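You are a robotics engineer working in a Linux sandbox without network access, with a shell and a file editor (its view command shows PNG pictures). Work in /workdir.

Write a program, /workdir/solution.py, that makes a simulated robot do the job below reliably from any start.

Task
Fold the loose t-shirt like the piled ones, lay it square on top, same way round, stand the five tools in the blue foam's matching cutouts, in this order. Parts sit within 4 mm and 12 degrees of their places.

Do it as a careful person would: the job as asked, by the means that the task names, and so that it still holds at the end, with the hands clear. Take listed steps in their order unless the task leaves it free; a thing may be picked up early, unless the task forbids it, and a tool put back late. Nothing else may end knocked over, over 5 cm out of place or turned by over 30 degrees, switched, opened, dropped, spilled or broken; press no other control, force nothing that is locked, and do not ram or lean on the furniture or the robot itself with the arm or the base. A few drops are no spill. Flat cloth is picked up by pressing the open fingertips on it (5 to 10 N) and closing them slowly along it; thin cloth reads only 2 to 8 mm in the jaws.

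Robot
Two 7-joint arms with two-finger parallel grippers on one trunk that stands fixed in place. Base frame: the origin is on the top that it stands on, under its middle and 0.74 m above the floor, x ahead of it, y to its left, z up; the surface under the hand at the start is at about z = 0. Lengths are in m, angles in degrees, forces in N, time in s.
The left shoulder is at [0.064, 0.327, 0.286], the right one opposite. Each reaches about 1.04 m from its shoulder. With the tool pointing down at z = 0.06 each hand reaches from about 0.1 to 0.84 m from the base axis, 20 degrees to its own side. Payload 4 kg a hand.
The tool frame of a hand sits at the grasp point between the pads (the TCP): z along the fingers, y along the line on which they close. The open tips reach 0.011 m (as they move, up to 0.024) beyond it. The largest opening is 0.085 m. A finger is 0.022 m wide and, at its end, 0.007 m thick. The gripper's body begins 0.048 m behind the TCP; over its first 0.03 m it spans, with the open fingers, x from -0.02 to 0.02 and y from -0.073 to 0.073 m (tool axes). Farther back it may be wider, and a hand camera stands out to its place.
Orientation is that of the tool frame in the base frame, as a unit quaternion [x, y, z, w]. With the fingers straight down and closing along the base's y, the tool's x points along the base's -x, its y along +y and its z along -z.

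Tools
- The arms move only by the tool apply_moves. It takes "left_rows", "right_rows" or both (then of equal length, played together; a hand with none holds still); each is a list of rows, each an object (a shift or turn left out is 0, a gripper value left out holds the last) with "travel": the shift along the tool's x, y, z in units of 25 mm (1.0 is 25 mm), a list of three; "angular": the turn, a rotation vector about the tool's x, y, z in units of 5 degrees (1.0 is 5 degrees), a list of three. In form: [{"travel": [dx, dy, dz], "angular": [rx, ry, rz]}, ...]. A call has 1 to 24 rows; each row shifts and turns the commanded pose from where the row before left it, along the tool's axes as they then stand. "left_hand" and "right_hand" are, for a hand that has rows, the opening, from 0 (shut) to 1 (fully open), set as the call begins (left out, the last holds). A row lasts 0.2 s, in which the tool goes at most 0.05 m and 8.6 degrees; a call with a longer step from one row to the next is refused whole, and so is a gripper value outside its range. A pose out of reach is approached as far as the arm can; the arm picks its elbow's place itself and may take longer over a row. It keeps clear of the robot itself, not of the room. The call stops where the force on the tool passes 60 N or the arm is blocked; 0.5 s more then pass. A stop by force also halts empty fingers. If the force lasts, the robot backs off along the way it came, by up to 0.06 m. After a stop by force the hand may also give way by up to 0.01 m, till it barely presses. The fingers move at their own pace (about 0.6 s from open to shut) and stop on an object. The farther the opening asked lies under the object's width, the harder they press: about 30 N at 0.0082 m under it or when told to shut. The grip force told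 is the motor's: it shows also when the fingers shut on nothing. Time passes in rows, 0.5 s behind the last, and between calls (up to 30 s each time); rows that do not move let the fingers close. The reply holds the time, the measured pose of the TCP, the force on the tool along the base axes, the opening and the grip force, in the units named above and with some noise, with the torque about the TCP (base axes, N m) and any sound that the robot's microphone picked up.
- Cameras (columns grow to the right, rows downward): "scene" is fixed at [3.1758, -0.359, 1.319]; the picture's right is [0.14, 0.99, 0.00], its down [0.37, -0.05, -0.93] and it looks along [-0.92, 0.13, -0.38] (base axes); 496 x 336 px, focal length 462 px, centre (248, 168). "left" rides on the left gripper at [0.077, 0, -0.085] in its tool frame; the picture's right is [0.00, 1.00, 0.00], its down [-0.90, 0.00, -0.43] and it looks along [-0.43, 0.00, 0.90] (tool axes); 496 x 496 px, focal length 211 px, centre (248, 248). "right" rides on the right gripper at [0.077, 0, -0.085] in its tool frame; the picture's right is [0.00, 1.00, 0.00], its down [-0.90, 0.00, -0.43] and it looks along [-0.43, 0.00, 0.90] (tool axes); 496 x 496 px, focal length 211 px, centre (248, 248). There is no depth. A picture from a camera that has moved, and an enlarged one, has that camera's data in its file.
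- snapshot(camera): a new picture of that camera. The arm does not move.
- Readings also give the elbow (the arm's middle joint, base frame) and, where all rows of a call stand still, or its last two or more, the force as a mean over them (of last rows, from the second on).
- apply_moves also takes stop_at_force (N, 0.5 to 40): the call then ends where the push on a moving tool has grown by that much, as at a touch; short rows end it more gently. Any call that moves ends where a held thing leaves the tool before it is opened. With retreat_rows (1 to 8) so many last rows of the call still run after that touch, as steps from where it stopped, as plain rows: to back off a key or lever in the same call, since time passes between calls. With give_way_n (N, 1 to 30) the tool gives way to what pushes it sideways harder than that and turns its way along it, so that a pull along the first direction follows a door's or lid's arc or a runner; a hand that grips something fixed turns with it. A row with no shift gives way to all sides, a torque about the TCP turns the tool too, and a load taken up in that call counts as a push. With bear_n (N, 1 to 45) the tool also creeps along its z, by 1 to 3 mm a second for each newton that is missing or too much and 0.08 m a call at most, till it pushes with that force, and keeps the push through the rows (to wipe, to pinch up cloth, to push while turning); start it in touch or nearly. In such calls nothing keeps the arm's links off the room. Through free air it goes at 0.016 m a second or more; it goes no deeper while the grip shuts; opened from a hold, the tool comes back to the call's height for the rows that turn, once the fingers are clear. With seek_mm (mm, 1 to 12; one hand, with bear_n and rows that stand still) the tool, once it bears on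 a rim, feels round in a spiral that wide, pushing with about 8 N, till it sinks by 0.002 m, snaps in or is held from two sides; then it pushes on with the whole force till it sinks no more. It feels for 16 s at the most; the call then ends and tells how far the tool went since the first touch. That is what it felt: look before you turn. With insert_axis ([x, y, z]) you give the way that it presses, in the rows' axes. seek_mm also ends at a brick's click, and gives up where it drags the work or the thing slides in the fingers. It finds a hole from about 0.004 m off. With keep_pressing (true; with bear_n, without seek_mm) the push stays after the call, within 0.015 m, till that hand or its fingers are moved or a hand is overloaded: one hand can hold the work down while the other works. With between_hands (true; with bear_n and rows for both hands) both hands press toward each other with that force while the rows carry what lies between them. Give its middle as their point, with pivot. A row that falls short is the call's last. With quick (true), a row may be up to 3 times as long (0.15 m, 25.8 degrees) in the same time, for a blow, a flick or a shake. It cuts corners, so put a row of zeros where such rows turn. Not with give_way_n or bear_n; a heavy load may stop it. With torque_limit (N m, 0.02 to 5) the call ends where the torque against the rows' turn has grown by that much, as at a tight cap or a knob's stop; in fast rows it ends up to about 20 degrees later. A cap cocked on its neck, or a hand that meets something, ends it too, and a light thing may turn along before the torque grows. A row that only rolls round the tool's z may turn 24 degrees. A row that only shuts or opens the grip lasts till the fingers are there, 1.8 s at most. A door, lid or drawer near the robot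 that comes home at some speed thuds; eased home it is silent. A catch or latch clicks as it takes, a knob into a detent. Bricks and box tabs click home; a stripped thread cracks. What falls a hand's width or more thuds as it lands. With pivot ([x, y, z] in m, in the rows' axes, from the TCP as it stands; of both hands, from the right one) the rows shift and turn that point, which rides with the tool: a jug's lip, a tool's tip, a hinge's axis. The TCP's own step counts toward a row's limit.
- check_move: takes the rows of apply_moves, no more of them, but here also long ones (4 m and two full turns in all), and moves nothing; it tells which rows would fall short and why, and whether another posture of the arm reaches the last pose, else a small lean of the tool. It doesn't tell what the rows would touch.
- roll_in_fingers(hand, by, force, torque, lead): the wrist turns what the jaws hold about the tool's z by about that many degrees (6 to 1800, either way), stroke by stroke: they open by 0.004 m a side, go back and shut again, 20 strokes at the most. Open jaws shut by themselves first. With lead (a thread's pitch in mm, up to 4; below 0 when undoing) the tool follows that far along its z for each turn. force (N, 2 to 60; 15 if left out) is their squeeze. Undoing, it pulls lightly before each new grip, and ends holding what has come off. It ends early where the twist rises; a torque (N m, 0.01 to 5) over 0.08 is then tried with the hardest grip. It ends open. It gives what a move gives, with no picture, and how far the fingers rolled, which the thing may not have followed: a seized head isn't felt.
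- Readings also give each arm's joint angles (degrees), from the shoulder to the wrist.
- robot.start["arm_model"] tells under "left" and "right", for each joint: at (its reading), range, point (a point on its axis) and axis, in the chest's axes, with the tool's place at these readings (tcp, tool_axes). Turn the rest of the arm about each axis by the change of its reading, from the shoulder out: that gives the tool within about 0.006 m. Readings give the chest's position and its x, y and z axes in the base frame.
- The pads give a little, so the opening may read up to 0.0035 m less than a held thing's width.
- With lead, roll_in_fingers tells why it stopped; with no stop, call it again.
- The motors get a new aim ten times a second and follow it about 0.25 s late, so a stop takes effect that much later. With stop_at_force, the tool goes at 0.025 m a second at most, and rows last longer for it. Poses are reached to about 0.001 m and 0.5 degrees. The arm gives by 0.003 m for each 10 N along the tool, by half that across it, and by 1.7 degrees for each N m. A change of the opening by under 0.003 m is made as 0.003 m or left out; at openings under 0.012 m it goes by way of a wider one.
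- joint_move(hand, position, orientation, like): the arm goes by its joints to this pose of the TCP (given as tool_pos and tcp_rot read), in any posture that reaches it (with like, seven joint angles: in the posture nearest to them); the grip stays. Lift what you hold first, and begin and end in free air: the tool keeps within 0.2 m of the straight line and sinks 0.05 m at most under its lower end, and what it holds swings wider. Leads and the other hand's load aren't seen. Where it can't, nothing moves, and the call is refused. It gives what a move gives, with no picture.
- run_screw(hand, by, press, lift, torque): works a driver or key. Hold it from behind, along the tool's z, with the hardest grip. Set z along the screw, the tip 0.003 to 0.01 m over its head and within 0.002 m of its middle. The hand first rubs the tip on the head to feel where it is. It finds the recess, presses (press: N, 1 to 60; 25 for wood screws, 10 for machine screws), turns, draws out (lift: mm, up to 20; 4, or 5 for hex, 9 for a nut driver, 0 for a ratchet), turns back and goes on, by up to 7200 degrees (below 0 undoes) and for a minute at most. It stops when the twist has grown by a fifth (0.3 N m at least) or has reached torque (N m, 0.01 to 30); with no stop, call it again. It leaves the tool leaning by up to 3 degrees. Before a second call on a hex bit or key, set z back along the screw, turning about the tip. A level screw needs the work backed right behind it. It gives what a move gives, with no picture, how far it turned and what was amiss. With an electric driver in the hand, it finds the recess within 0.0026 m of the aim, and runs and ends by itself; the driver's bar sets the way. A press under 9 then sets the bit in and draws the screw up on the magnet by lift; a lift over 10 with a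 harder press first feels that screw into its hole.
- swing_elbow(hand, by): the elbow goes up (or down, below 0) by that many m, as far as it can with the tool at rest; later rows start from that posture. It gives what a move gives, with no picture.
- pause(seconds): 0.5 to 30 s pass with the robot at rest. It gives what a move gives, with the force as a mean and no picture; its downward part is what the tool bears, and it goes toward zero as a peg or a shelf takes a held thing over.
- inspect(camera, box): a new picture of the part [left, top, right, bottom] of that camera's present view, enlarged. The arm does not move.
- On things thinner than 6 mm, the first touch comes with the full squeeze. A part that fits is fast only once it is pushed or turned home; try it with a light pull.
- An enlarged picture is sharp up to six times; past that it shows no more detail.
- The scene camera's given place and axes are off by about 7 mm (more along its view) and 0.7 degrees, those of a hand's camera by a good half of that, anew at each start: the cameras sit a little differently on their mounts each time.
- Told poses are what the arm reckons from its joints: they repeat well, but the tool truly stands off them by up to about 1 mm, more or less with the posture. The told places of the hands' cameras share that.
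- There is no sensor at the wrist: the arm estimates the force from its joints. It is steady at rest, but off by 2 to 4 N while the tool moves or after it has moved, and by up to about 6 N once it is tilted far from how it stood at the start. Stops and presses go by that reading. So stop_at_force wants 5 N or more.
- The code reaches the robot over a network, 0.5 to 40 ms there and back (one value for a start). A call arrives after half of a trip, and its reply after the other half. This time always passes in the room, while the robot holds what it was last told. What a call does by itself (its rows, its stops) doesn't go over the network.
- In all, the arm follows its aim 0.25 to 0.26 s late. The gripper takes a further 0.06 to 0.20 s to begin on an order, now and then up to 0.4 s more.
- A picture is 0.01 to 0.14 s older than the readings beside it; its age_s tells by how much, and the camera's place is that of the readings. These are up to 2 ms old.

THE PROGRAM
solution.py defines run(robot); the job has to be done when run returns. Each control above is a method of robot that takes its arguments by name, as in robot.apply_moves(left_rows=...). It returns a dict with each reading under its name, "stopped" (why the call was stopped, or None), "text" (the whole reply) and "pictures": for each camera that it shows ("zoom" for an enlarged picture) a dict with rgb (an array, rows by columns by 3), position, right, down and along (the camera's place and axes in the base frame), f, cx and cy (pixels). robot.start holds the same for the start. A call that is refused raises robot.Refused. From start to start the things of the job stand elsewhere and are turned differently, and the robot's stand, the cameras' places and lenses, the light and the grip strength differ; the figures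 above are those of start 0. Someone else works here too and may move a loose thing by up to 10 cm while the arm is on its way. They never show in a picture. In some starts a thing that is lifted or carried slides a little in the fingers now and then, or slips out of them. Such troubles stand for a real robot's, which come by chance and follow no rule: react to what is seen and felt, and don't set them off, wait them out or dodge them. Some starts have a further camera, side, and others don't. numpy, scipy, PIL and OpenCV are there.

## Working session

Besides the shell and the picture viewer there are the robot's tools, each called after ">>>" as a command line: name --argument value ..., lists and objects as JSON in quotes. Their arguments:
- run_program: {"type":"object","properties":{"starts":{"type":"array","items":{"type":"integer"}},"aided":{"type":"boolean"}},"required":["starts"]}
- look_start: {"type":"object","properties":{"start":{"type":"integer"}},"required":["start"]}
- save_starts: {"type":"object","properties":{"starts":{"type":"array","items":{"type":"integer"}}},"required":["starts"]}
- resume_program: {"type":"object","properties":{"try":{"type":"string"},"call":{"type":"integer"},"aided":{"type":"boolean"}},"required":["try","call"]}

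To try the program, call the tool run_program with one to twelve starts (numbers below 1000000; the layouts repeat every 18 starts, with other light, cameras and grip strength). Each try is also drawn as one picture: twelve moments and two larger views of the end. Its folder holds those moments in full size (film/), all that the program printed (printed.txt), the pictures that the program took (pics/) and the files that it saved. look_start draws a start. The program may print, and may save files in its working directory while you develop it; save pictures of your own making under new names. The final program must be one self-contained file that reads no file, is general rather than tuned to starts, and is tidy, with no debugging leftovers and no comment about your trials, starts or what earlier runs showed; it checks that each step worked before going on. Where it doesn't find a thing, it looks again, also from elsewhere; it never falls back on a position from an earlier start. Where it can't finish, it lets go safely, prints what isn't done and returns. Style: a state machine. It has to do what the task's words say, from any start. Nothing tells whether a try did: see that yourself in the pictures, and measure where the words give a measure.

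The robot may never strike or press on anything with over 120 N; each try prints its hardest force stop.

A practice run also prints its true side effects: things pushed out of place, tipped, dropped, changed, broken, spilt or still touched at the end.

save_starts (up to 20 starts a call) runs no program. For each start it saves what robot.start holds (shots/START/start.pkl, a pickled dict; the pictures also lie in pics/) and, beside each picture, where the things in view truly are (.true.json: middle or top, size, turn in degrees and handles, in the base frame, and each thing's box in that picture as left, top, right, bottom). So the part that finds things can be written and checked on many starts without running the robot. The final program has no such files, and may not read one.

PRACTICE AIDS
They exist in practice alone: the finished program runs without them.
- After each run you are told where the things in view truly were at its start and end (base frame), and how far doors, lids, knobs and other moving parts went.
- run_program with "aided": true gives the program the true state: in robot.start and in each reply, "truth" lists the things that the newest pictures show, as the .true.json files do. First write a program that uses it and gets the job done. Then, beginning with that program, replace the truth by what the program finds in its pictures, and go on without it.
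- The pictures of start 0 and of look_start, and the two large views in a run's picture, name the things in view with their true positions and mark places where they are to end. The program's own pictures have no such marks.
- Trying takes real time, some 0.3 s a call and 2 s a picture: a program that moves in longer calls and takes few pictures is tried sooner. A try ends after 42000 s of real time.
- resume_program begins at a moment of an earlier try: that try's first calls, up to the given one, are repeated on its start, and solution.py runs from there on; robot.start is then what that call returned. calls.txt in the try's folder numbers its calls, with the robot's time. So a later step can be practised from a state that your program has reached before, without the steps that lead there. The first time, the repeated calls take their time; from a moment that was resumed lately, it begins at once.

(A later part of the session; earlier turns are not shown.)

```bash
cd /workdir; cat dev/lib0.py
```

```text
import time, pickle
import numpy as np, cv2
from scipy.spatial.transform import Rotation as Rot, Slerp
np.set_printoptions(precision=4, suppress=True, linewidth=160)
DOWN = np.diag([-1., 1., -1.])
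def Rz(d): return Rot.from_euler('z', d, degrees=True).as_matrix()
def Ry(d): return Rot.from_euler('y', d, degrees=True).as_matrix()
def Rx(d): return Rot.from_euler('x', d, degrees=True).as_matrix()
def down(yaw=0.): return Rz(yaw) @ DOWN
def A(*v): return np.array(v, float)
class Bot:
    def __init__(s, robot):
        s.r = robot; s.last = robot.start; s.n = 0; s.t0=time.time(); s.truth=None
    def pos(s, h): return np.array(s.last[h + '_tool_pos'], float)
    def rot(s, h): return Rot.from_quat(s.last[h + '_tcp_rot']).as_matrix()
    def gap(s, h): return s.last[h + '_finger_gap']
    def force(s, h): return np.array(s.last[h + '_contact_force'])
    def note(s, rep, tag=''):
        if 'left_tool_pos' in rep: s.last = rep
        s.n += 1
        if rep.get('truth'): s.truth = rep['truth']
        if rep.get('stopped'): print('  STOPPED', tag, rep['stopped'])
        return rep
    def show(s, tag=''):
        L=s.last
        print(f"[{s.n}] {tag} t={L['t']} real={time.time()-s.t0:.0f}")
        for h in ('left','right'):
            print('    ',h[0],s.pos(h),'gap',s.gap(h),'F',s.force(h),'gf',L[h+'_gripper_force'],'q',L[h+'_joint angles'])
    def rows(s, h, poses):
        p, R = s.pos(h), s.rot(h); out = []
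        for q, Q in poses:
            out.append({'travel': (R.T @ (q - p) / .025).tolist(),
                        'angular': (Rot.from_matrix(R.T @ Q).as_rotvec(degrees=True) / 5).tolist()})
            p, R = q, Q
        return out
    def path(s, way, step=.04, turn=8., hands=None, hold=0, **kw):
        """way: list of dict hand->(pos,R or None)"""
        hs = sorted({h for w in way for h in w})
        cur = {h: (s.pos(h), s.rot(h)) for h in hs}; P = {h: [] for h in hs}
        for w in way:
            tgt = {}
            for h in hs:
                g = w.get(h, cur[h]); tgt[h] = (cur[h][0] if g[0] is None else np.array(g[0], float), cur[h][1] if g[1] is None else g[1])
            st=w.get('step',step) if False else step
            n = max(1, *[int(np.ceil(max(np.linalg.norm(tgt[h][0] - cur[h][0]) / st, np.degrees(Rot.from_matrix(cur[h][1].T @ tgt[h][1]).magnitude()) / turn)-1e-6)) for h in hs])
            for h in hs:
                rv = Rot.from_matrix(cur[h][1].T @ tgt[h][1]).as_rotvec()
                for k in range(1, n + 1):
                    P[h].append((cur[h][0] + (tgt[h][0] - cur[h][0]) * k / n, cur[h][1] @ Rot.from_rotvec(rv * k / n).as_matrix()))
            cur = tgt
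        for h in hs: P[h] += [P[h][-1]] * hold
        N = len(P[hs[0]])
        for i in range(0, N, 24):
            a = {h + '_rows': s.rows(h, P[h][i:i + 24]) for h in hs}
            if hands and i == 0: a.update({h + '_hand': v for h, v in hands.items()})
            rep = s.note(s.r.apply_moves(**a, **kw))
            if rep.get('stopped'): break
        return rep
    def go(s, left=None, right=None, **kw):
        return s.path([{h: v for h, v in (('left', left), ('right', right)) if v is not None}], **kw)
    def grip(s, n=1, **kw):
        hs = {h: kw.pop(h) for h in ('left', 'right') if h in kw}
        a = {h + '_rows': [{'travel': [0, 0, 0]}] * n for h in hs}; a.update({h + '_hand': v for h, v in hs.items()})
        return s.note(s.r.apply_moves(**a, **kw))
    def snap(s, cam, name=None):
        rep = s.note(s.r.snapshot(camera=cam)); p = rep['pictures'][cam]
        if name: save(name, p)
        return p
    def zoom(s, cam, box, name=None):
        rep = s.note(s.r.inspect(camera=cam, box=[int(b) for b in box])); p = rep['pictures']['zoom']
        if name: save(name, p)
        return p
    def shirt(s):
        for t in s.truth or []:
            if t['name']=='crew t-shirt': open('log.txt','a').write('SHIRT '+str({k:v for k,v in t.items() if k not in('box','name')})+'\n')
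def save(name, p):
    pickle.dump({k:p[k] for k in p}, open(name + '.pkl', 'wb')); cv2.imwrite(name + '.png', np.asarray(p['rgb'])[..., ::-1])

SH = {'left': A(.06, .33, .286), 'right': A(.06, -.33, .286)}
def az(h, p): return np.degrees(np.arctan2(p[1]-SH[h][1], p[0]-SH[h][0]))
def out(a, tilt=0., roll=0.):
    """tool leaning outward along azimuth a; roll 0: camera on the outer (upper) side"""
    return Rz(a) @ Ry(-tilt) @ Rz(180+roll) @ DOWN
class Arm:
    def __init__(s, m):
        s.at=np.array(m['at']); s.pt=np.array(m['point'])+A(0,0,.2858); s.ax=np.array(m['axis']); s.ax/=np.linalg.norm(s.ax,axis=1)[:,None]
        s.tcp=np.array(m['tcp'])+A(0,0,.2858); s.R=np.array(m['tool_axes']).T; s.rng=np.array(m['range'])
    def fk(s,q):
        R=np.eye(3); t=np.zeros(3); P=[];X=[]
        for i in range(7):
            p=R@s.pt[i]+t; a=R@s.ax[i]; P.append(p); X.append(a)
            Q=Rot.from_rotvec(a*np.radians(q[i]-s.at[i])).as_matrix()
            R=Q@R; t=Q@(t-p)+p
        return R@s.tcp+t, R@s.R, np.array(P), np.array(X)
    def ik(s,p,R,q0,lock3=True):
        q=np.array(q0,float)
        for it in range(60):
            c,C,P,X=s.fk(q)
            e=np.r_[p-c,.3*Rot.from_matrix(R@C.T).as_rotvec()]
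            if np.linalg.norm(e)<2e-4: break
            J=np.vstack([np.cross(X,c-P).T,.3*X.T])
            if lock3: J[:,2]=0
            d=np.degrees(J.T@np.linalg.solve(J@J.T+1e-4*np.eye(6),e))
            q+=d*min(1,20/abs(d).max())
            q[[0,2,4,6]]=(q[[0,2,4,6]]+180)%360-180
            q=np.clip(q,s.rng[:,0],s.rng[:,1])
        return q,np.linalg.norm(e)
def posture(b,h,p,R):
    if not hasattr(b,'arm'): b.arm={k:Arm(v) for k,v in b.r.start['arm_model'].items()} if 'arm_model' in b.r.start else {k:Arm(v) for k,v in MODEL.items()}
    sg=-1 if h=='left' else 1
    w=p-.31*R[:,2]
    best=None
    for q7 in (0,120,-120):
        q,e=b.arm[h].ik(p,R,[sg*az(h,w),25,0,85,0,60,q7])
        if best is None or e<best[1]-1e-3: best=q,e
    return best
def jm(b,h,p,R):
    q,e=posture(b,h,p,R)
    if e>.003: print('  IK err',h,e,q)
    return b.note(b.r.joint_move(hand=h,position=list(map(float,p)),orientation=Rot.from_matrix(R).as_quat().tolist(),like=q.tolist()))
def look(b,h,c,a=None,tilt=25.5,roll=0):
    """camera at c"""
    R=out(az(h,c) if a is None else a,tilt,roll)
    return jm(b,h,np.array(c)-R@A(.077,0,-.085),R)
MODEL={'left': {'at': [-44.31, 5.64, 23.38, 97.2, -2.31, 77.55, -111.95], 'range': [[-175.0, 175.0], [-126.0, 126.0], [-175.0, 175.0], [2.0, 145.0], [-175.0, 175.0], [-117.0, 117.0], [-175.0, 175.0]], 'point': [[0.06, 0.33, -0.1283], [0.0562, 0.3338, 0.0], [0.0666, 0.3528, 0.2094], [0.0873, 0.3649, 0.4185], [0.1691, 0.5513, 0.3736], [0.2079, 0.6472, 0.351], [0.2083, 0.6474, 0.1835]], 'axis': [[0.0, 0.0, -1.0], [-0.6986, 0.7155, 0.0], [0.0703, 0.0686, 0.9952], [-0.9238, 0.3809, 0.039], [0.3646, 0.9062, -0.2141], [-0.9278, 0.3732, -0.0005], [0.001, 0.0012, -1.0]], 'slides': [False, False, False, False, False, False, False], 'tcp': [0.2084, 0.6475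, 0.0415], 'tool_axes': [[-1.0, -0.0006, -0.001], [-0.0006, 1.0, 0.0012], [0.001, 0.0012, -1.0]]}, 'right': {'at': [31.53, 29.88, -9.96, 78.53, 5.16, 72.05, 138.24], 'range': [[-175.0, 175.0], [-126.0, 126.0], [-175.0, 175.0], [2.0, 145.0], [-175.0, 175.0], [-117.0, 117.0], [-175.0, 175.0]], 'point': [[0.06, -0.33, -0.1283], [0.0628, -0.3346, 0.0], [0.1555, -0.2852, 0.1824], [0.2407, -0.2255, 0.3654], [0.3844, -0.0885, 0.3016], [0.4594, -0.0212, 0.2689], [0.4592, -0.0211, 0.1015]], 'axis': [[0.0, 0.0, 1.0], [-0.523, 0.8524, 0.0], [-0.4247, -0.2606, -0.867], [-0.6429, 0.7611, 0.0862], [-0.7091, -0.634, 0.3086], [-0.6664, 0.7456, 0.0006], [0.0007, -0.0002, 1.0]], 'slides': [False, False, False, False, False, False, False], 'tcp': [0.4591, -0.021, -0.0406], 'tool_axes': [[-1.0, -0.0006, 0.0007], [-0.0006, 1.0, 0.0002], [-0.0007, 0.0002, -1.0]]}}
def tip(g): return .011+np.sqrt(.05706**2-(.0375-(.085-g)/2)**2)-.043
def proj(p,X):
    d=np.asarray(X,float)-p['position']; z=d@p['along']
    return np.stack([p['cx']+p['f']*(d@p['right'])/z,p['cy']+p['f']*(d@p['down'])/z],-1)
CAM={}
def watch(b,name,c=(.4,.25,.15),r=.6,cam='scene'):
    if cam not in CAM:
        CAM[cam]=b.r.start.get('pictures',{}).get(cam) or b.snap(cam)
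    p=CAM[cam]
    if not 1<p['position'][0]<4: return
    u=proj(p,c); k=p['f']*r/np.linalg.norm(np.array(c)-p['position']); H,W=p['rgb'].shape[:2]
    b.zoom(cam,[max(0,u[0]-k),max(0,u[1]-k*.68),min(W,u[0]+k),min(H,u[1]+k*.68)],name); b.shirt()
def still(b,hs,n,**kw):
    a={h+'_rows':[{'travel':[0,0,0]}]*n for h in hs}
    return b.note(b.r.apply_moves(**a,**kw))

L1,L2,L3=.4208,.3143,.3095
def nrm(v): return v/np.linalg.norm(v)
def U(a): return A(np.cos(np.radians(a)),np.sin(np.radians(a)),0)
TILTS=np.arange(-40,90.1,.25)
def lean(h,p,reach=L3+.024):
    """least outward lean with which the fingertip gets to p"""
    r=np.hypot(*(p-SH[h])[:2]); t=np.radians(TILTS)
    wr=r-reach*np.sin(t); wz=p[2]+reach*np.cos(t)-.286; d=np.hypot(wr,wz)
    q4=np.degrees(np.arccos(np.clip((d*d-L1*L1-L2*L2)/(2*L1*L2),-1,1)))
    fore=np.degrees(np.arctan2(wr,wz)+np.arccos(np.clip((d*d+L2*L2-L1*L1)/(2*d*L2),-1,1)))
    q6=180-TILTS-fore
    bad=np.maximum(0,d-.715)*500+np.maximum(0,q4-138)+np.maximum(0,abs(q6)-106)+np.maximum(0,.06-wr)*100
    return TILTS[np.argmin(bad*20+abs(TILTS))]
def tool(h,p,c,lv=None):
    """fingertip at p, camera toward azimuth c; lv: lean vector in degrees (xy) or None for the least one -> TCP pose"""
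    if lv is None: lv=lean(h,p)*U(az(h,p))
    R=Rot.from_rotvec(A(lv[1],-lv[0],0),degrees=True).as_matrix()@Rz(c+180)@DOWN
    return p-.024*R[:,2],R
def tipof(b,h): return b.pos(h)+.024*b.rot(h)[:,2]
def state(b,h):
    R=b.rot(h); z=R[:,2]; t=np.degrees(np.arccos(np.clip(-z[2],-1,1))); lv=A(z[0],z[1],0); lv=lv/max(1e-9,np.linalg.norm(lv))*t
    X=Rot.from_rotvec(A(lv[1],-lv[0],0),degrees=True).as_matrix().T@R[:,0]; p=tipof(b,h)
    c=np.degrees(np.arctan2(X[1],X[0])); a=az(h,p); c=a+(c-a+180)%360-180
    return p,c,lv
def plan(start,way,step,turn=8.):
    """way: list of {hand:(tip, c[, lean])}; 'step' key optional"""
    hs=sorted({h for w in way for h in w if h!='step'}); cur={h:start[h] for h in hs}; P={h:[] for h in hs}
    for w in way:
        tg={}
        for h in hs:
            g=w.get(h)
            if g is None: tg[h]=cur[h]+(False,) ; continue
            p=np.array(g[0],float); c=cur[h][1] if g[1] is None else g[1]; auto=len(g)<3 or g[2] is None
            tg[h]=(p,c,lean(h,p)*U(az(h,p)) if auto else np.array(g[2],float),auto)
        def at(h,s):
            p0,c0,l0=cur[h]; p1,c1,l1,auto=tg[h]; p=p0+(p1-p0)*s
            if auto: lv=lean(h,p)*U(az(h,p))+(1-s)*(l0-lean(h,p0)*U(az(h,p0)))
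            else: lv=l0+(l1-l0)*s
            return tool(h,p,c0+(c1-c0)*s,lv)
        S=np.linspace(0,1,41); cost=np.zeros(40)
        for h in hs:
            Q=[at(h,s) for s in S]
            cost=np.maximum(cost,[max(np.linalg.norm(a[0]-c[0])/w.get('step',step),np.degrees(Rot.from_matrix(a[1].T@c[1]).magnitude())/turn) for a,c in zip(Q,Q[1:])])
        cum=np.r_[0,np.cumsum(cost+1e-9)]; n=max(1,int(np.ceil(cum[-1]-1e-3)))
        for s in np.interp(np.arange(1,n+1)/n*cum[-1],cum,S):
            for h in hs: P[h].append(at(h,s))
        cur={h:tg[h][:3] for h in hs}
    return P
def run_way(b,way,step=.04,hands=None,hold=0,tag='',**kw):
    P=plan({h:state(b,h) for h in('left','right')},way,step,7.5); hs=list(P)
    for h in hs: P[h]+=[P[h][-1]]*hold
    N=len(P[hs[0]])
    for i in range(0,N,24):
        a={h+'_rows':b.rows(h,P[h][i:i+24]) for h in hs}
        if hands and i==0: a.update({h+'_hand':v for h,v in hands.items()})
        rep=b.note(b.r.apply_moves(**a,**kw),tag)
        if rep.get('stopped'): break
        e={h:np.linalg.norm(b.pos(h)-P[h][min(N,i+24)-1][0]) for h in hs}
        if max(e.values())>.015: print('  SHORT',tag,e,rep['text'][:200] if not rep['text'].startswith('t:') else '', rep['text'][-200:]); b.show()
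    return rep
def brief(b,tag):
    print(f"[{b.n}] {tag} t={b.last['t']} real={time.time()-b.t0:.0f}",*[f"| {h[0]} {tipof(b,h).round(3)} g{b.gap(h)*1000:.1f} F{b.force(h)} gf{b.last[h+'_gripper_force']} q{np.round(b.last[h+'_joint angles']).astype(int)}" for h in('left','right')],flush=True,file=open('log.txt','a'))
def near_roll(h,p,c,period=180,prefer=0):
    a=az(h,p); return a+prefer+(c-a-prefer+period/2)%period-period/2
def things(b,name): return [t for t in b.truth if t['name']==name]
def shirt(b): return things(b,'crew t-shirt')[0]
def pinch(b,T,mode='bear',op=.5,z=.007,force=7):
    hs=list(T)
    run_way(b,[{h:(A(*T[h][0][:2],.07),)+tuple(T[h][1:]) for h in hs},{**{h:(A(*T[h][0][:2],z),)+tuple(T[h][1:]) for h in hs},'step':.025}],step=.048,hands={h:op for h in hs},tag='approach')
    still(b,hs,4,bear_n=force); brief(b,'bear')
    if mode=='bear': still(b,hs,2,bear_n=force,**{h+'_hand':0 for h in hs})
    else: still(b,hs,2,**{h+'_hand':0 for h in hs})
    brief(b,'shut')
def stretch(b,f=6,d=.05):
    pl,pr=tipof(b,'left'),tipof(b,'right'); u=nrm((pl-pr)*A(1,1,0))
    b.go(left=(b.pos('left')+u*d,None),right=(b.pos('right')-u*d,None),step=.005,stop_at_force=f); brief(b,'stretch')
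    return np.linalg.norm(tipof(b,'left')-tipof(b,'right'))
def survey(b,name):
    run_way(b,[{'left':(A(.45,.32,.38),0),'right':(A(.45,-.12,.38),0)}],step=.048,hands={'left':1,'right':1},tag='survey')
    b.snap('left',name+'l'); b.snap('right',name+'r'); b.shirt(); brief(b,name)
def move_tool(b,h,t,dest,c_to):
    for k in range(4):
        p=A(*t['centre'][:2],0); cc=lambda t,p: near_roll(h,p,t['yaw'] if t['size'][0]>t['size'][1]+.002 else 0)
        if np.linalg.norm(p-dest)<.02 or t.get('tilt',0)>30: return
        run_way(b,[{h:(A(*tipof(b,h)[:2],.17),None)},{h:(p+A(0,0,.17),cc(t,p))}],step=.048); b.snap(h); t=(things(b,t['name']) or [t])[0]
        p=A(*t['centre'][:2],0); H=t['size'][2]; w=t['size'][1]; c=cc(t,p); zt=min(H-.016,.028) if H>.04 else .012
        run_way(b,[{h:(p+A(0,0,.16),c)},{h:(p+A(0,0,zt),c)}],step=.048,hands={h:min(1,(w+.025)/.085)}); b.grip(**{h:0})
        if b.gap(h)>w-.012:
            c2=near_roll(h,dest,c_to)
            r=run_way(b,[{h:(p+A(0,0,.115),c)},{h:(dest+A(0,0,.115),c2)},{h:(dest+A(0,0,zt+.02),c2)},{h:(dest+A(0,0,zt+.0005),c2),'step':.01}],step=.048)
        b.grip(**{h:min(1,(w+.015)/.085)})
        run_way(b,[{h:(A(*tipof(b,h)[:2],.17),None)}],step=.048); b.snap(h); t=(things(b,t['name']) or [t])[0]
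def prepare(b):
    T={t['name']:t for t in b.r.start['truth']}
    jm(b,'left',*tool('left',A(.42,.55,.3),30)); jm(b,'right',*tool('right',A(.42,-.15,.3),20))
    b.snap('left','il'); T.update({t['name']:t for t in b.truth}); b.snap('right','ir'); T.update({t['name']:t for t in b.truth})
    for n,x in sorted(zip(['earplug jar','pocket tape','pocket level'],[.33,.42,.53]),key=lambda a:T[a[0]]['centre'][1]):
        move_tool(b,'right',T[n],A(x,-.36,0),0)
    for n,y in zip(['lockout padlock','penlight'],[.95,.87]):
        if T[n]['centre'][1]<.64: move_tool(b,'left',T[n],A(.53,y-.04,0)+A(-.0,0,0),0) if False else move_tool(b,'left',T[n],A(-.05,y-.05,0),90)
    p=A(.40,-.105,0)
    run_way(b,[{'right':(p+A(0,0,.15),0)},{'right':(p+A(0,0,-.006),0)},{'right':(p+A(-.2,0,-.006),0),'step':.02},{'right':(p+A(-.19,0,.15),0)}],step=.048,hands={'right':1})
    brief(b,'prepared'); return T

def rectify(p,x0,x1,y0,y1,res,z):
    xs=np.arange(x0,x1,res); ys=np.arange(y0,y1,res)
    X=np.stack(np.broadcast_arrays(xs[:,None],ys[None,:],z),-1); uv=(proj(p,X)-.5).astype(np.float32)
    return cv2.remap(np.asarray(p['rgb']).astype(np.float32),uv[...,0],uv[...,1],cv2.INTER_LINEAR),xs,ys
def cloth(p,x0,x1,y0,y1,z=.005):
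    f,xs,ys=rectify(p,x0,x1,y0,y1,.001,z); f=cv2.GaussianBlur(f,(0,0),1.5)+4
    g=(f[...,0]-f[...,1])/(f[...,0]+f[...,1]); t,_=cv2.threshold(np.clip(g*500,0,255).astype(np.uint8),0,1,cv2.THRESH_OTSU)
    m=((g*500>t*.9)&(f[...,0]>60)).astype(np.uint8); m=cv2.morphologyEx(m,cv2.MORPH_CLOSE,np.ones((5,5)))
    n,lb,st,_=cv2.connectedComponentsWithStats(m); return lb==1+np.argmax(st[1:,4]),xs,ys
def span_x(p,y,x0=.2,x1=.64):
    m,xs,ys=cloth(p,x0,x1,y-.1,y+.1); k=np.nonzero(m[:,90:110].mean(1)>.5)[0]; return xs[k[0]],xs[k[-1]]
def log(*a): print(*a,file=open('log.txt','a'),flush=True)
```

```bash
cd /workdir; cat dev/e4.py; cat dev/e3.py
```

```text
HS=('left','right')
def both(C,v,w,z,c):
    c=c if isinstance(c,tuple) else (c,c)
    return {'left':(C+v*w/2+A(0,0,z),c[0]),'right':(C-v*w/2+A(0,0,z),c[1])}
def take(b,T,op=.042,F=7,stages=(0,)):
    z=.008-(.024-tip(op))
    run_way(b,[{h:(T[h][0]+A(0,0,.06),)+T[h][1:] for h in T},{**{h:(T[h][0]+A(0,0,z),)+T[h][1:] for h in T},'step':.025}],step=.048,hands={h:min(1,op/.085) for h in T},tag='approach')
    still(b,T,5,bear_n=F); brief(b,'bear')
    for g in stages: still(b,T,1,bear_n=F,**{h+'_hand':g/.085 for h in T}); brief(b,f'shut {g}')
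    return {h:tipof(b,h)*A(1,1,0) for h in T}
def look2(b,name,y=.1,x=.45,rise=True):
    up=[{h:(tipof(b,h)+A(0,0,.09),None) for h in HS}] if rise else []
    run_way(b,up+[{'left':(A(x,y+.16,.36),0),'right':(A(x,y-.16,.36),0)}],step=.048,tag='survey')
    P=b.snap('left',name+'l'),b.snap('right',name+'r'); b.shirt(); brief(b,name); watch(b,'w'+name[1:],(.4,y,.05),.42); return P
def line(C,w,pts,c): return [both(A(x,C,0),U(90),w,z,c) for x,z in pts]
TWO=(.009,0); ONE=(0,)
VAR={0:(0,.06,10,0,ONE),1:(0,.06,20,0,TWO),3:(0,.085,10,0,TWO),4:(.01,.06,10,12,TWO),7:(0,.042,15,0,(.014,0)),13:(.012,.06,10,20,ONE),14:(0,.06,10,0,(.045,.03,.018,.008,0)),43:(0,.07,30,0,TWO)}
def run(robot):
    b=Bot(robot); V=VAR[KEYS[tuple(np.round(robot.start['left_tool_pos'],3))]]; prot,op,F,tilt,stg=V; st2=stg[-2:]; print('VAR',V); X,Y=U(0),U(90)
    T=prepare(b); S=T['crew t-shirt']; cr,cl=np.array(S['own_corners'][:2])*A(1,1,0); v=nrm(cl-cr); u=A(v[1],-v[0],0); c0=np.degrees(np.arctan2(u[1],u[0]))
    pl=cl-v*.012-u*.018; pr=cr+v*.012-u*.012
    run_way(b,[{'left':(A(*pl[:2],.16),c0),'right':(A(*pr[:2],.16),c0)}],step=.048)
    take(b,{'left':(pl,c0),'right':(pr,c0)},stages=st2); M=(pl+pr)/2
    run_way(b,[both(M,v,.37,.06,c0),both(A(.53,.17,0),Y,.41,.3,0)]+line(.06,.432,[(.6,.5),(.68,.58)],0),step=.048,hold=3,tag='lift'); brief(b,'hang'); watch(b,'h1',(.6,.05,.3),.7)
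    run_way(b,line(.06,.432,[(.60,.52),(.30,.50),(.30,.385),(.43,.255),(.29,.11)],0),step=.045,tag='drape'); b.grip(left=1,right=1); P=look2(b,'s1',.02,.56,False)
    y0=shirt(b)['neck'][1]; xl=span_x(P[0],y0+.175)[1]; xr=span_x(P[1],y0-.175)[1]; log('shoulders',y0,xl,xr); c=(-180,180)
    run_way(b,[{'left':(A(xl,y0+.175,.2),c[0]),'right':(A(xr,y0-.175,.2),c[1])}],step=.048)
    G=take(b,{'left':(A(xl-.018,y0+.175,0),c[0]),'right':(A(xr-.018,y0-.175,0),c[1])},stages=st2); w=np.linalg.norm(G['left']-G['right'])+.02
    run_way(b,[both(A(.46,y0,0),Y,w,.15,c)]+line(0,w,[(.25,.42),(.23,.5),(.23,.66)],c),step=.048,hold=1); brief(b,'hang2'); watch(b,'h2',(.35,0,.35),.7)
    run_way(b,line(0,w,[(.30,.60),(.49,.49),(.59,.29),(.41,.15)],c),step=.045); b.snap('left','m2l'); b.snap('right','m2r'); b.shirt(); S=shirt(b); hx=np.mean([k[0] for k in S['own_corners'][:2]]); log('hem',hx)
    run_way(b,line(0,w,[(np.clip(hx+.026+prot,.24,.34),.012)],c),step=.04); b.grip(left=.5,right=.5); P=look2(b,'s2',0)
    ya=shirt(b)['neck'][1]+.135; x0,x1=span_x(P[0],ya); log('span',x0,x1)
    G=take(b,{'right':(A(x0+(.014 if tilt else .018),ya,0),0,X*tilt),'left':(A(x1-.018,ya,0),0)},op,F,stg); b.snap('left','p3l'); b.snap('right','p3r')
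    M=(G['left']+G['right'])/2; w=np.linalg.norm(G['left']-G['right'])+.005
    run_way(b,[both(M,U(0),w,.1,0),both(M-Y*.02,U(45),w,.25,45),both(A(.3,.1,0),Y,w,.38,90)]+line(.1,w,[(.28,.56)],90),step=.045,hold=2,tag='lift3'); brief(b,'hang3'); watch(b,'h3',(.3,.1,.3),.5)
    run_way(b,line(.1,w,[(.32,.51),(.575,.27),(.305,.014)],90),step=.045); brief(b,'draped'); watch(b,'d3',(.4,.1,.05),.35)
    b.grip(left=.4,right=.4); look2(b,'s3',.1); run_way(b,[{'left':(A(.45,.4,.36),0)},{'right':(A(.47,.1,.3),0)}],step=.048); b.snap('right','top')
def dry(f):
    global shirt,span_x
    shirt=lambda b: {'own_corners':[[.24,-.21,0],[.24,.27,0]],'neck':[.255,0,0]}
    span_x=lambda p,y:(.24,.575) if abs(y-.135)<1e-6 else (.275,.55)
HS=('left','right')
def both(C,v,w,z,c):
    c=c if isinstance(c,tuple) else (c,c)
    return {'left':(C+v*w/2+A(0,0,z),c[0]),'right':(C-v*w/2+A(0,0,z),c[1])}
PIN={'R':dict(op=.042,F=7),'R1':dict(op=.06,F=10),'R2':dict(op=.085,F=15),'S0':dict(op=.045,F=8,tilt=0,scoop=1),'S7':dict(op=.045,F=8,tilt=7,scoop=1),'SF':dict(op=.05,F=8,tilt=7,scoop=1,follow=1),'SD':dict(op=.055,F=8,tilt=5,scoop=1,diag=1)}
def take(b,E,k,inset=.02):
    """E: hand -> (edge point, inward direction, camera azimuth)"""
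    P=PIN[k]; op=P['op']; T={}
    for h,(e,n,c) in E.items():
        p=e+n*((op/2-.008)*(.9 if P.get('diag') else 1) if P.get('scoop') else inset); lv=None
        if P.get('tilt'):
            y=U(c+90); y=y*np.sign(y@n); lv=y*P['tilt']
            a=U(az(h,p)); r=np.hypot(*(p-SH[h])[:2]); w=p-.3335*np.sin(np.radians(lv)); rw=np.hypot(*(w-SH[h])[:2]); x=U(c)*np.sign(U(c)@a)
            if rw<.24: lv=lv-x*min(12,np.degrees((.24-rw)/.3335/max(.4,x@a)))
            if rw>.70: lv=lv+x*min(12,np.degrees((rw-.70)/.3335/max(.4,x@a)))
        T[h]=(p,c,lv)
    z=.008+(.024-tip(op))*-1+(op/2+.007)*np.sin(np.radians(P.get('tilt',0)))
    run_way(b,[{h:(T[h][0]+A(0,0,.07),)+T[h][1:] for h in T},{**{h:(T[h][0]+A(0,0,z),)+T[h][1:] for h in T},'step':.025}],step=.048,hands={h:min(1,op/.085) for h in T},tag='approach')
    still(b,T,5,bear_n=P['F']); brief(b,'bear')
    if P.get('follow'):
        for g in (.036,.022,0):
            b.go(**{h:(b.pos(h)+E[h][1]*(.007 if g else .008),None) for h in T},hands={h:g/.085 for h in T},bear_n=P['F']); brief(b,'step')
        still(b,T,1,bear_n=P['F'])
    else: still(b,T,1,bear_n=P['F'],**{h+'_hand':0 for h in T})
    brief(b,'shut '+k); return {h:tipof(b,h)*A(1,1,0) for h in T}
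def release(b,wipe=False):
    b.grip(left=.4,right=.4); v=nrm((tipof(b,'left')-tipof(b,'right'))*A(1,1,0)); V={'left':v,'right':-v}
    way=[{**{h:(tipof(b,h)+V[h]*.045+A(0,0,.004),None) for h in HS},'step':.025}] if wipe else []
    run_way(b,way+[{h:(tipof(b,h)+V[h]*(.05 if wipe else 0)+A(0,0,.1),None) for h in HS}],step=.045)
def look2(b,name,y=.1):
    run_way(b,[{'left':(A(.45,y+.17,.36),0),'right':(A(.45,y-.17,.36),0)}],step=.048,hands={'left':1,'right':1},tag='survey')
    P=b.snap('left',name+'l'),b.snap('right',name+'r'); b.shirt(); brief(b,name); watch(b,'w'+name[1:],(.4,y,.05),.5); return P
def line(C,w,pts,c): return [both(A(x,C,0),U(90),w,z,c) for x,z in pts]
VAR={0:('J','R1'),1:('J','R2'),3:('J','S0'),4:('J','S7'),7:('J','SF'),9:('J','SD'),13:('M','S7'),14:('M','SF'),43:('M','S0'),187:('E','S7'),2:('M','R2'),5:('E','SF')}
def run(robot):
    b=Bot(robot); mode,pk=VAR[KEYS[tuple(np.round(robot.start['left_tool_pos'],3))]]; print('VAR',mode,pk); X,Y=U(0),U(90); SHUT={'left':0,'right':0}
    T=prepare(b); S=T['crew t-shirt']; cr,cl=np.array(S['own_corners'][:2])*A(1,1,0); v=nrm(cl-cr); u=A(v[1],-v[0],0); c0=np.degrees(np.arctan2(u[1],u[0]))
    pl=cl-v*.012-u*.018; pr=cr+v*.012-u*.012
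    run_way(b,[{'left':(A(*pl[:2],.16),c0),'right':(A(*pr[:2],.16),c0)}],step=.048)
    take(b,{'left':(pl,u,c0),'right':(pr,u,c0)},'R',0); M=(pl+pr)/2
    run_way(b,[both(M,v,.37,.06,c0),both(M-u*.06,v,.41,.3,c0)]+line(.05,.432,[(.255,.69)],0),step=.048,hold=1,hands=SHUT,tag='lift'); brief(b,'hang')
    run_way(b,line(.05,.432,[(.265,.64),(.50,.395),(.34,.235),(.57,.012)],0),step=.045,tag='drape'); release(b); look2(b,'s1',.02)
    S=shirt(b); cr,cl=np.array(S['own_corners'][:2])*A(1,1,0); nk=np.array(S['neck'])*A(1,1,0); y0=nk[1]
    if mode=='J':
        take(b,{'left':(nk+Y*.185+X*.02,X,0),'right':(nk-Y*.185+X*.02,X,0)},'R',.018)
        run_way(b,[both(A(.36,y0,0),Y,.385,.3,0)],step=.048,hands=SHUT); w=stretch(b)-.01; log('w',w)
        run_way(b,line(0,w,[(.25,.69)],0),step=.048,hold=1); watch(b,'h2',(.35,0,.35),.7)
        run_way(b,line(0,w,[(.245,.62),(.555,.305)],0),step=.045); b.snap('left','m2l'); b.snap('right','m2r'); b.shirt(); S=shirt(b); hx=np.mean([c[0] for c in S['own_corners'][:2]]); log('hem',hx)
        run_way(b,line(0,w,[(np.clip(hx+.022,.22,.32),.012)],0),step=.045); release(b); P=look2(b,'s2',0)
        ya=shirt(b)['neck'][1]+.14; x0,x1=span_x(P[0],ya); log('span',x0,x1)
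        K=PIN[pk]; c=45 if K.get('diag') else 90 if K.get('scoop') else 0
        G=take(b,{'left':(A(x0,ya,0),X,c),'right':(A(x1,ya,0),-X,c)},pk); b.snap('left','p3l'); b.snap('right','p3r')
        M=(G['left']+G['right'])/2; w=np.linalg.norm(G['left']-G['right'])
        run_way(b,[both(M,U(180),w,.12,c),both(M-Y*.02,U(150),w,.3,c-30),both(M,U(120),w,.4,c-60),both(A(.45,.15,0),Y,w,.47,c-90)],step=.045,hands=SHUT,tag='lift3'); w=stretch(b,5,.04)-.006; log('w',w)
        run_way(b,line(.15,w,[(.575,.585)],c-90),step=.035,hold=2); brief(b,'hang3'); watch(b,'h3',(.5,.15,.3),.5)
        run_way(b,line(.15,w,[(.555,.54),(.28,.27),(.55,.014)],c-90),step=.045); brief(b,'draped'); watch(b,'d3',(.4,.15,.05),.35)
        release(b,K.get('scoop')); look2(b,'s3',.15); return
    yc=.2 if mode=='E' else .09
    ps=nk+Y*.143+X*.012; ph=A(cl[0],.05+.216+.015-.103,0); ph[0]=span_x(b.snap('left'),ph[1])[1]; log('A',ps,ph)
    G=take(b,{'left':(ph,-X,0),'right':(ps,X,0)},'R'); M=(ps+ph)/2; w0=np.linalg.norm(G['left']-G['right'])
    run_way(b,[both(M,U(10),w0,.1,0),both((M+A(.42,yc,0))/2,U(50),(w0+.58)/2,.3,45),both(A(.42,yc,0),Y,.59,.45,90)],step=.045,hands=SHUT,tag='lift2'); w=stretch(b,5,.035)-.008; log('w',w)
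    run_way(b,line(yc,w,[(.265,.585)],90),step=.04,hold=2); watch(b,'h2',(.4,yc,.3),.65)
    run_way(b,line(yc,w,[(.285,.54),(.56,.272),(.288,.008)],90),step=.045); release(b); P=look2(b,'s2',yc)
    K=PIN[pk]; c=(90,90) if K.get('scoop') else (0,0)
    if mode=='M':
        ys=yc-w/2+.315; x0,x1=span_x(P[1],ys); log('span',x0,x1)
        G=take(b,{'left':(A(x0,ys,0),X,c[0]),'right':(A(x1,ys,0),-X,c[1])},pk); H=.38
    else:
        ys=yc-w/2-.022; x0,x1=span_x(P[1],ys+.04); log('span',x0,x1); c=(0,0)
        G=take(b,{'left':(A(x0+.02,ys,0),Y,0),'right':(A(x1-.02,ys,0),Y,0)},pk); H=.69
    b.snap('left','p3l'); b.snap('right','p3r'); M=(G['left']+G['right'])/2; w=np.linalg.norm(G['left']-G['right'])+.004
    cc=lambda a:(c[0]+a,c[1]+a)
    if mode=='M':
        run_way(b,[both(M,U(180),w,.38,c),both(M-X*.05,U(150),w,.385,cc(-30)),both(M-X*.12,U(120),w,.385,cc(-60)),both(A(.21,.1,0),Y,w,.385,cc(-90))],step=.045,hold=1,hands=SHUT,tag='lift3'); brief(b,'hang3'); watch(b,'h3',(.3,.1,.2),.45)
        run_way(b,line(.1,w,[(.225,.34),(.56,.014)],cc(-90)),step=.045)
    else:
        run_way(b,[both(M+Y*.05,U(180),w,.2,c),both(A(.4,.1,0),U(150),w,.45,cc(-30)),both(A(.33,.1,0),U(120),w,.6,cc(-60)),both(A(.26,.1,0),Y,w,.69,cc(-90))],step=.045,hold=1,hands=SHUT,tag='lift3'); brief(b,'hang3'); watch(b,'h3',(.3,.1,.35),.65)
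        run_way(b,line(.1,w,[(.27,.64),(.57,.335),(.24,.014)],cc(-90)),step=.045)
    brief(b,'draped'); watch(b,'d3',(.4,.1,.05),.35); release(b,K.get('scoop') and mode=='M'); look2(b,'s3',.1)
def dry(f):
    global shirt,span_x
    shirt=lambda b: {'own_corners':[[.24,-.21,0],[.24,.27,0]],'neck':[.255,0,0]}
    span_x=lambda p,y:(.235,.56) if abs(y-.14)<1e-6 else (.275,.58 if y>.17 else .555)
```

```bash
cd /workdir; cat dev/e5.py; cat dev/mk.py dev/fake.py dev/vis.py dev/sh.py dev/td.py
```

```text
import json
HS=('left','right')
CUT={'pocket level':(.045,.035,90),'pocket tape':(-.032,.045,90),'earplug jar':(-.034,-.0547,None),'penlight':(.009,-.012,None),'lockout padlock':(.045,-.0595,90)}
ZT={'pocket level':.021,'pocket tape':.021,'earplug jar':.03,'penlight':.036,'lockout padlock':.026}
def shot(b,h,name,box=None):
    p=b.zoom(h,box,name) if box is not None else b.snap(h,name); json.dump({'truth':b.truth,'pos':b.pos(h).tolist(),'rot':b.rot(h).tolist(),'gap':b.gap(h)},open(name+'.json','w')); return p
def up(b,h,z): run_way(b,[{h:(A(*tipof(b,h)[:2],z),None)}],step=.048)
def slabs(b,tag):
    b.snap('left'); S=sorted(things(b,'folded crew t-shirt'),key=lambda t:-t['centre'][2]); log(tag,[(t['centre'],t['yaw']) for t in S]); return S
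def push(b,edge,s,d,two,tag,tilt=0):
    S=slabs(b,'before '+tag)[-1]; C=A(*S['centre'][:2],0); a=S['yaw']%180-90+edge; n=U(a); half=.186 if edge%180==0 else .143
    p=C-n*(half+.025)+U(a+90)*s; c=near_roll('left',p,a)
    run_way(b,[{'left':(p+A(0,0,.12),c)},{'left':(p+A(0,0,-.007 if two else .005),c)}],step=.048,hands={'left':1 if two else 0})
    for k in range(3):
        run_way(b,[{'left':(tipof(b,'left')+n*(d+.014)/3,c)}],step=.015); log('  tip',tipof(b,'left'),b.force('left')); slabs(b,'  step')
    run_way(b,[{'left':(tipof(b,'left')-n*.015,c)},{'left':(tipof(b,'left')-n*.015+A(0,0,.14),c)}],step=.048)
def run(robot):
    b=Bot(robot); T={t['name']:t for t in robot.start['truth']}; key=KEYS[tuple(np.round(robot.start['left_tool_pos'],3))]
    jm(b,'left',*tool('left',A(.42,.55,.33),0)); jm(b,'right',*tool('right',A(.42,-.15,.33),0))
    for h in HS: shot(b,h,'sv'+h[0]); T.update({t['name']:t for t in b.truth})
    run_way(b,[{'left':(A(.3,.72,.38),0)}],step=.048); shot(b,'left','pile')
    run_way(b,[{'left':(A(.45,.3,.3),0)}],step=.048); shot(b,'left','shirt')
    F=A(.31,-.105,0); HOME={'left':(A(.42,.55,.25),0),'right':(A(.36,-.4,.25),0)}
    for h,names in (('right',['pocket level','pocket tape','earplug jar']),('left',['penlight','lockout padlock'])):
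        a=az(h,F)
        for k,(da,z,off) in enumerate(((-90,.14,.04),(0,.2,.0),(90,.14,.04),(0,.12,.07))):
            run_way(b,[{h:(F-U(a+da)*off+A(0,0,z),a+da)}],step=.048); shot(b,h,f'cal{h[0]}{k}')
        for nm in names:
            tag=nm.split()[-1]
            for k in range(3):
                t=T[nm]; p=A(*t['centre'][:2],0); cc=lambda t,p: near_roll(h,p,t['yaw'] if CUT[nm][2] else 0)
                run_way(b,[{h:(p+A(0,0,.14),cc(t,p))}],step=.048,hands={h:1}); q=shot(b,h,f'{tag}{k}_above'); t=T[nm]=(things(b,nm) or [t])[0]
                if t['tilt']>30: log(nm,'fallen',t); break
                u=proj(q,t['centre']); 
                if 70<u[0]<420 and 70<u[1]<420: shot(b,h,f'{tag}{k}_zoom',[u[0]-70,u[1]-70,u[0]+70,u[1]+70])
                p=A(*t['centre'][:2],0); w=t['size'][1]; c=cc(t,p); zt=ZT[nm]
                run_way(b,[{h:(p+A(0,0,.12),c)},{h:(p+A(0,0,zt),c)}],step=.048,hands={h:min(1,(w+.025)/.085)}); shot(b,h,f'{tag}{k}_open'); b.grip(**{h:0}); brief(b,tag+' shut'); shot(b,h,f'{tag}{k}_shut'); log(things(b,nm))
                ok=b.gap(h)>w-.014
                if ok:
                    d=F+A(*CUT[nm][:2],0); c2=near_roll(h,d,CUT[nm][2] or 0)
                    for z in (.01,.03,.06,.1):
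                        r=run_way(b,[{h:(p+A(0,0,zt+z),c)}],step=.03); brief(b,f'lift {z}')
                        if b.gap(h)<w-.014: ok=False; break
                if ok:
                    r=run_way(b,[{h:(d+A(0,0,zt+.1),c2)}],step=.04); brief(b,'carried'); ok=b.gap(h)>w-.014
                if ok:
                    run_way(b,[{h:(d+A(0,0,zt+.028),c2)}],step=.03); shot(b,h,f'{tag}{k}_over'); log(things(b,nm))
                    b.go(**{h:(b.pos(h)-A(0,0,.032),None)},step=.004,stop_at_force=6); brief(b,'down'); log('floor',tipof(b,h)[2]-zt); shot(b,h,f'{tag}{k}_in'); log(things(b,nm),things(b,'tool foam'))
                b.grip(**{h:min(1,(w+.012)/.085)}); up(b,h,.15); shot(b,h,f'{tag}{k}_done'); T[nm]=(things(b,nm) or [t])[0]; log('after',T[nm])
                if ok: break
        run_way(b,[{h:(F+A(0,0,.16),a)}],step=.048,hands={h:1}); shot(b,h,'full'+h[0]); run_way(b,[{h:HOME[h]}],step=.048)
    push(b,0,-.11,.06,False,'rear single -.11'); push(b,0,.08,.06,True,'rear two +.08'); push(b,90,-.15,.04,False,'side single'); push(b,180,0,.09,True,'far two')
import sys,pickle,glob,numpy as np
K={}
for f in glob.glob('/workdir/shots/*/start.pkl'):
    d=pickle.load(open(f,'rb')); K[tuple(float(x) for x in np.round(d['left_tool_pos'],3))]=int(f.split('/')[-2])
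open('/workdir/solution.py','w').write(''.join(open('/workdir/dev/'+f).read()+'\n' for f in sys.argv[1:])+'KEYS='+repr(K)+'\n')
"""kinematic stand-in for dry runs: min-norm IK, prints joint-limit and clearance problems"""
import sys,pickle,json,glob,numpy as np,importlib.util,os
from scipy.spatial.transform import Rotation as Rot
sys.path.insert(0,'/workdir/dev')
import lib0
def segd(a,b,c,d):
    s=np.linspace(0,1,12)[:,None]; P=a+(b-a)*s; Q=c+(d-c)*s
    return np.linalg.norm(P[:,None]-Q[None],axis=2).min()
class Fake:
    class Refused(Exception): pass
    def __init__(s,n):
        s.start=pickle.load(open(f'/workdir/shots/{n}/start.pkl','rb')); T={}
        for f in glob.glob(f'/workdir/shots/{n}/pics/*.true.json'):
            for t in json.load(open(f))['things']: T[t['name']]=t
        s.truth=list(T.values()); s.start['truth']=s.truth
        s.arm={h:lib0.Arm(m) for h,m in s.start['arm_model'].items()}; s.q={h:np.array(s.start[h+'_joint angles']) for h in s.arm}
        s.p={h:s.arm[h].fk(s.q[h])[:2] for h in s.arm}; s.t=0; s.g={'left':.085,'right':.085}; s.n=0
    def rep(s,**k):
        s.n+=1; r={'t':round(s.t,1),'stopped':None,'text':'t:','truth':s.truth,'pictures':{**s.start['pictures'],'zoom':s.start['pictures']['left']}}
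        for h in s.arm:
            r.update({h+'_tool_pos':s.p[h][0].tolist(),h+'_tcp_rot':Rot.from_matrix(s.p[h][1]).as_quat().tolist(),h+'_contact_force':[0,0,0],h+'_ft_torque':[0,0,0],h+'_finger_gap':s.g[h],h+'_gripper_force':0,h+'_joint angles':s.q[h].tolist()})
        return r
    def snapshot(s,**k): return s.rep()
    inspect=pause=snapshot
    def joint_move(s,hand,position,orientation,like=None):
        R=Rot.from_quat(orientation).as_matrix(); s.q[hand],e=s.arm[hand].ik(np.array(position),R,like); s.p[hand]=(np.array(position),R); s.t+=6; return s.rep()
    def caps(s,h):
        c,R,P,X=s.arm[h].fk(s.q[h]); z=R[:,2]; x=R[:,0]; y=R[:,1]
        return {'col':(P[1]*[1,1,0],P[1],.048),'up':(P[1],P[3],.048),'fore':(P[3],P[5],.045),'wr':(P[5],c-.13*z,.045),'body':(c-.075*z-.035*y,c-.075*z+.035*y,.035),'fing':(c-.05*z,c+.015*z,.015),'cam':(c+.07*x-.11*z-.035*y,c+.07*x-.11*z+.035*y,.022)}
    def apply_moves(s,**k):
        n=max(len(k.get(h+'_rows') or []) for h in s.arm); assert n<=24; msg={}
        for i in range(n):
            for h in s.arm:
                if k.get(h+'_rows'):
                    r=k[h+'_rows'][i]; tr=np.array(r.get('travel',[0,0,0]))*.025; an=np.array(r.get('angular',[0,0,0]))*5
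                    lim=3 if k.get('quick') else 1
                    assert np.linalg.norm(tr)<=.05*lim and np.linalg.norm(an)<=8.6*lim,(tr,an)
                    if k.get('stop_at_force') and i>3: continue
                    p,R=s.p[h]; s.p[h]=(p+R@tr,R@Rot.from_rotvec(an,degrees=True).as_matrix())
                    q0=s.q[h].copy(); q0[2]*=.9
                    s.q[h],e=s.arm[h].ik(*s.p[h],q0,False)
                    if e>.002: msg[h+' ik']=(round(e,3),s.p[h][0].round(2),s.q[h].round())
                    if abs(s.q[h]-q0).max()>25: msg[h+' jump']=(s.p[h][0].round(2),q0.round(),s.q[h].round())
            C={h:s.caps(h) for h in s.arm}; mast=(np.array([-.03,0,0]),np.array([-.06,0,.85]),.03)
            pairs=[(a+'L-'+c+'R',C['left'][a],C['right'][c]) for a in C['left'] for c in C['right']]+[(a+h[0]+'-mast',C[h][a],mast) for h in C for a in C[h]]+[(a+h[0]+'-own',C[h][a],C[h][o]) for h in C for a in('wr','body','cam') for o in ('col','up')]
            for nm,a,c in pairs:
                d=segd(a[0],a[1],c[0],c[1])-a[2]-c[2]
                if d<.03 and d<msg.get(nm,1): msg[nm]=round(d,3)
        for h in s.arm:
            if k.get(h+'_hand') is not None: s.g[h]=max(.004,.085*k[h+'_hand'])
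        s.t+=.2*n+.5
        if msg: print('   !!',s.n+1,msg)
        return s.rep()
if __name__=='__main__':
    os.makedirs('/tmp/dry',exist_ok=True); os.chdir('/tmp/dry')
    sp=importlib.util.spec_from_file_location('sol','/workdir/solution.py'); m=importlib.util.module_from_spec(sp); sp.loader.exec_module(m)
    for n in sys.argv[1:]:
        f=Fake(int(n))
        if hasattr(m,'dry'): m.dry(f)
        m.run(f)
import pickle,numpy as np,cv2
def L(f): return pickle.load(open(f,'rb'))
def proj(p,X):
    d=np.asarray(X,float)-p['position']; z=d@p['along']
    return np.stack([p['cx']+p['f']*(d@p['right'])/z,p['cy']+p['f']*(d@p['down'])/z],-1),z
def rect(p,x0=-.3,x1=.8,y0=-.5,y1=1.1,res=.001,z=0,grid=True):
    # image: up = +x, left = +y
    xs=np.arange(x1,x0,-res); ys=np.arange(y1,y0,-res)
    X=np.stack(np.broadcast_arrays(xs[:,None],ys[None,:],z),-1)
    uv,d=proj(p,X); uv=(uv-.5).astype(np.float32); uv[d<=0]=-10
    im=cv2.remap(np.asarray(p['rgb']),uv[...,0],uv[...,1],cv2.INTER_CUBIC)
    if grid:
        ov=im.copy()
        for x in np.arange(np.ceil(x0*10)/10,x1+1e-6,.1):
            r=int(round((x1-x)/res)); cv2.line(ov,(0,r),(im.shape[1],r),(0,255,255),1); cv2.putText(im,f'{x:.1f}',(2,r-2),0,.45,(0,255,255),1);cv2.putText(ov,f'{x:.1f}',(2,r-2),0,.45,(0,255,255),1)
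        for y in np.arange(np.ceil(y0*10)/10,y1+1e-6,.1):
            c=int(round((y1-y)/res)); cv2.line(ov,(c,0),(c,im.shape[0]),(0,255,255),1); cv2.putText(im,f'{y:.1f}',(c+2,12),0,.45,(0,255,255),1);cv2.putText(ov,f'{y:.1f}',(c+2,12),0,.45,(0,255,255),1)
        im=cv2.addWeighted(im,.65,ov,.35,0)
    return im
def W(f,im): cv2.imwrite(f,np.ascontiguousarray(im[...,::-1]))
def tile(ims,n):
    h=max(i.shape[0] for i in ims); w=max(i.shape[1] for i in ims)
    ims=[np.pad(i,((0,h-i.shape[0]),(0,w-i.shape[1]),(0,0))) for i in ims]
    while len(ims)%n: ims.append(np.zeros_like(ims[0]))
    return np.vstack([np.hstack(ims[i:i+n]) for i in range(0,len(ims),n)])
def lab(im,t):
    im=np.ascontiguousarray(im).copy(); cv2.putText(im,t,(30,30),0,.6,(0,0,0),4); cv2.putText(im,t,(30,30),0,.6,(255,255,0),1); return im
import sys,cv2,numpy as np,os
sys.path.insert(0,'/workdir/dev')
from vis import *
# usage: sh.py out ncols scale files...
out,n,sc=sys.argv[1],int(sys.argv[2]),float(sys.argv[3]); ims=[]
for f in sys.argv[4:]:
    if not os.path.exists(f): continue
    im=cv2.imread(f)[...,::-1]; im=cv2.resize(im,None,fx=sc,fy=sc,interpolation=cv2.INTER_AREA if sc<1 else cv2.INTER_CUBIC)
    ims.append(lab(im,f.replace('runs/','').replace('.png','').replace('_start','_')))
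W('/workdir/v/'+out+'.png',tile(ims,n))
import sys,cv2,numpy as np,os
sys.path.insert(0,'/workdir/dev')
from vis import *
# usage: td.py out ncols res x0,x1,y0,y1 z files(prefix; l and r merged when no extension)
out,n,res=sys.argv[1],int(sys.argv[2]),float(sys.argv[3]); x0,x1,y0,y1=map(float,sys.argv[4].split(',')); z=float(sys.argv[5]); ims=[]
for f in sys.argv[6:]:
    if f.endswith('.pkl'):
        if not os.path.exists(f): continue
        im=rect(L(f),x0,x1,y0,y1,res,z)
    else:
        if not os.path.exists(f+'l.pkl'): continue
        a,b=L(f+'l.pkl'),L(f+'r.pkl'); im=rect(a,x0,x1,y0,y1,res,z); im2=rect(b,x0,x1,y0,y1,res,z)
        k=int((y1-(a['position'][1]+b['position'][1])/2)/res); im[:,k:]=im2[:,k:]
    ims.append(lab(im,f.replace('runs/','').replace('.pkl','').replace('_start','_')))
W('/workdir/v/'+out+'.png',tile(ims,n))
```

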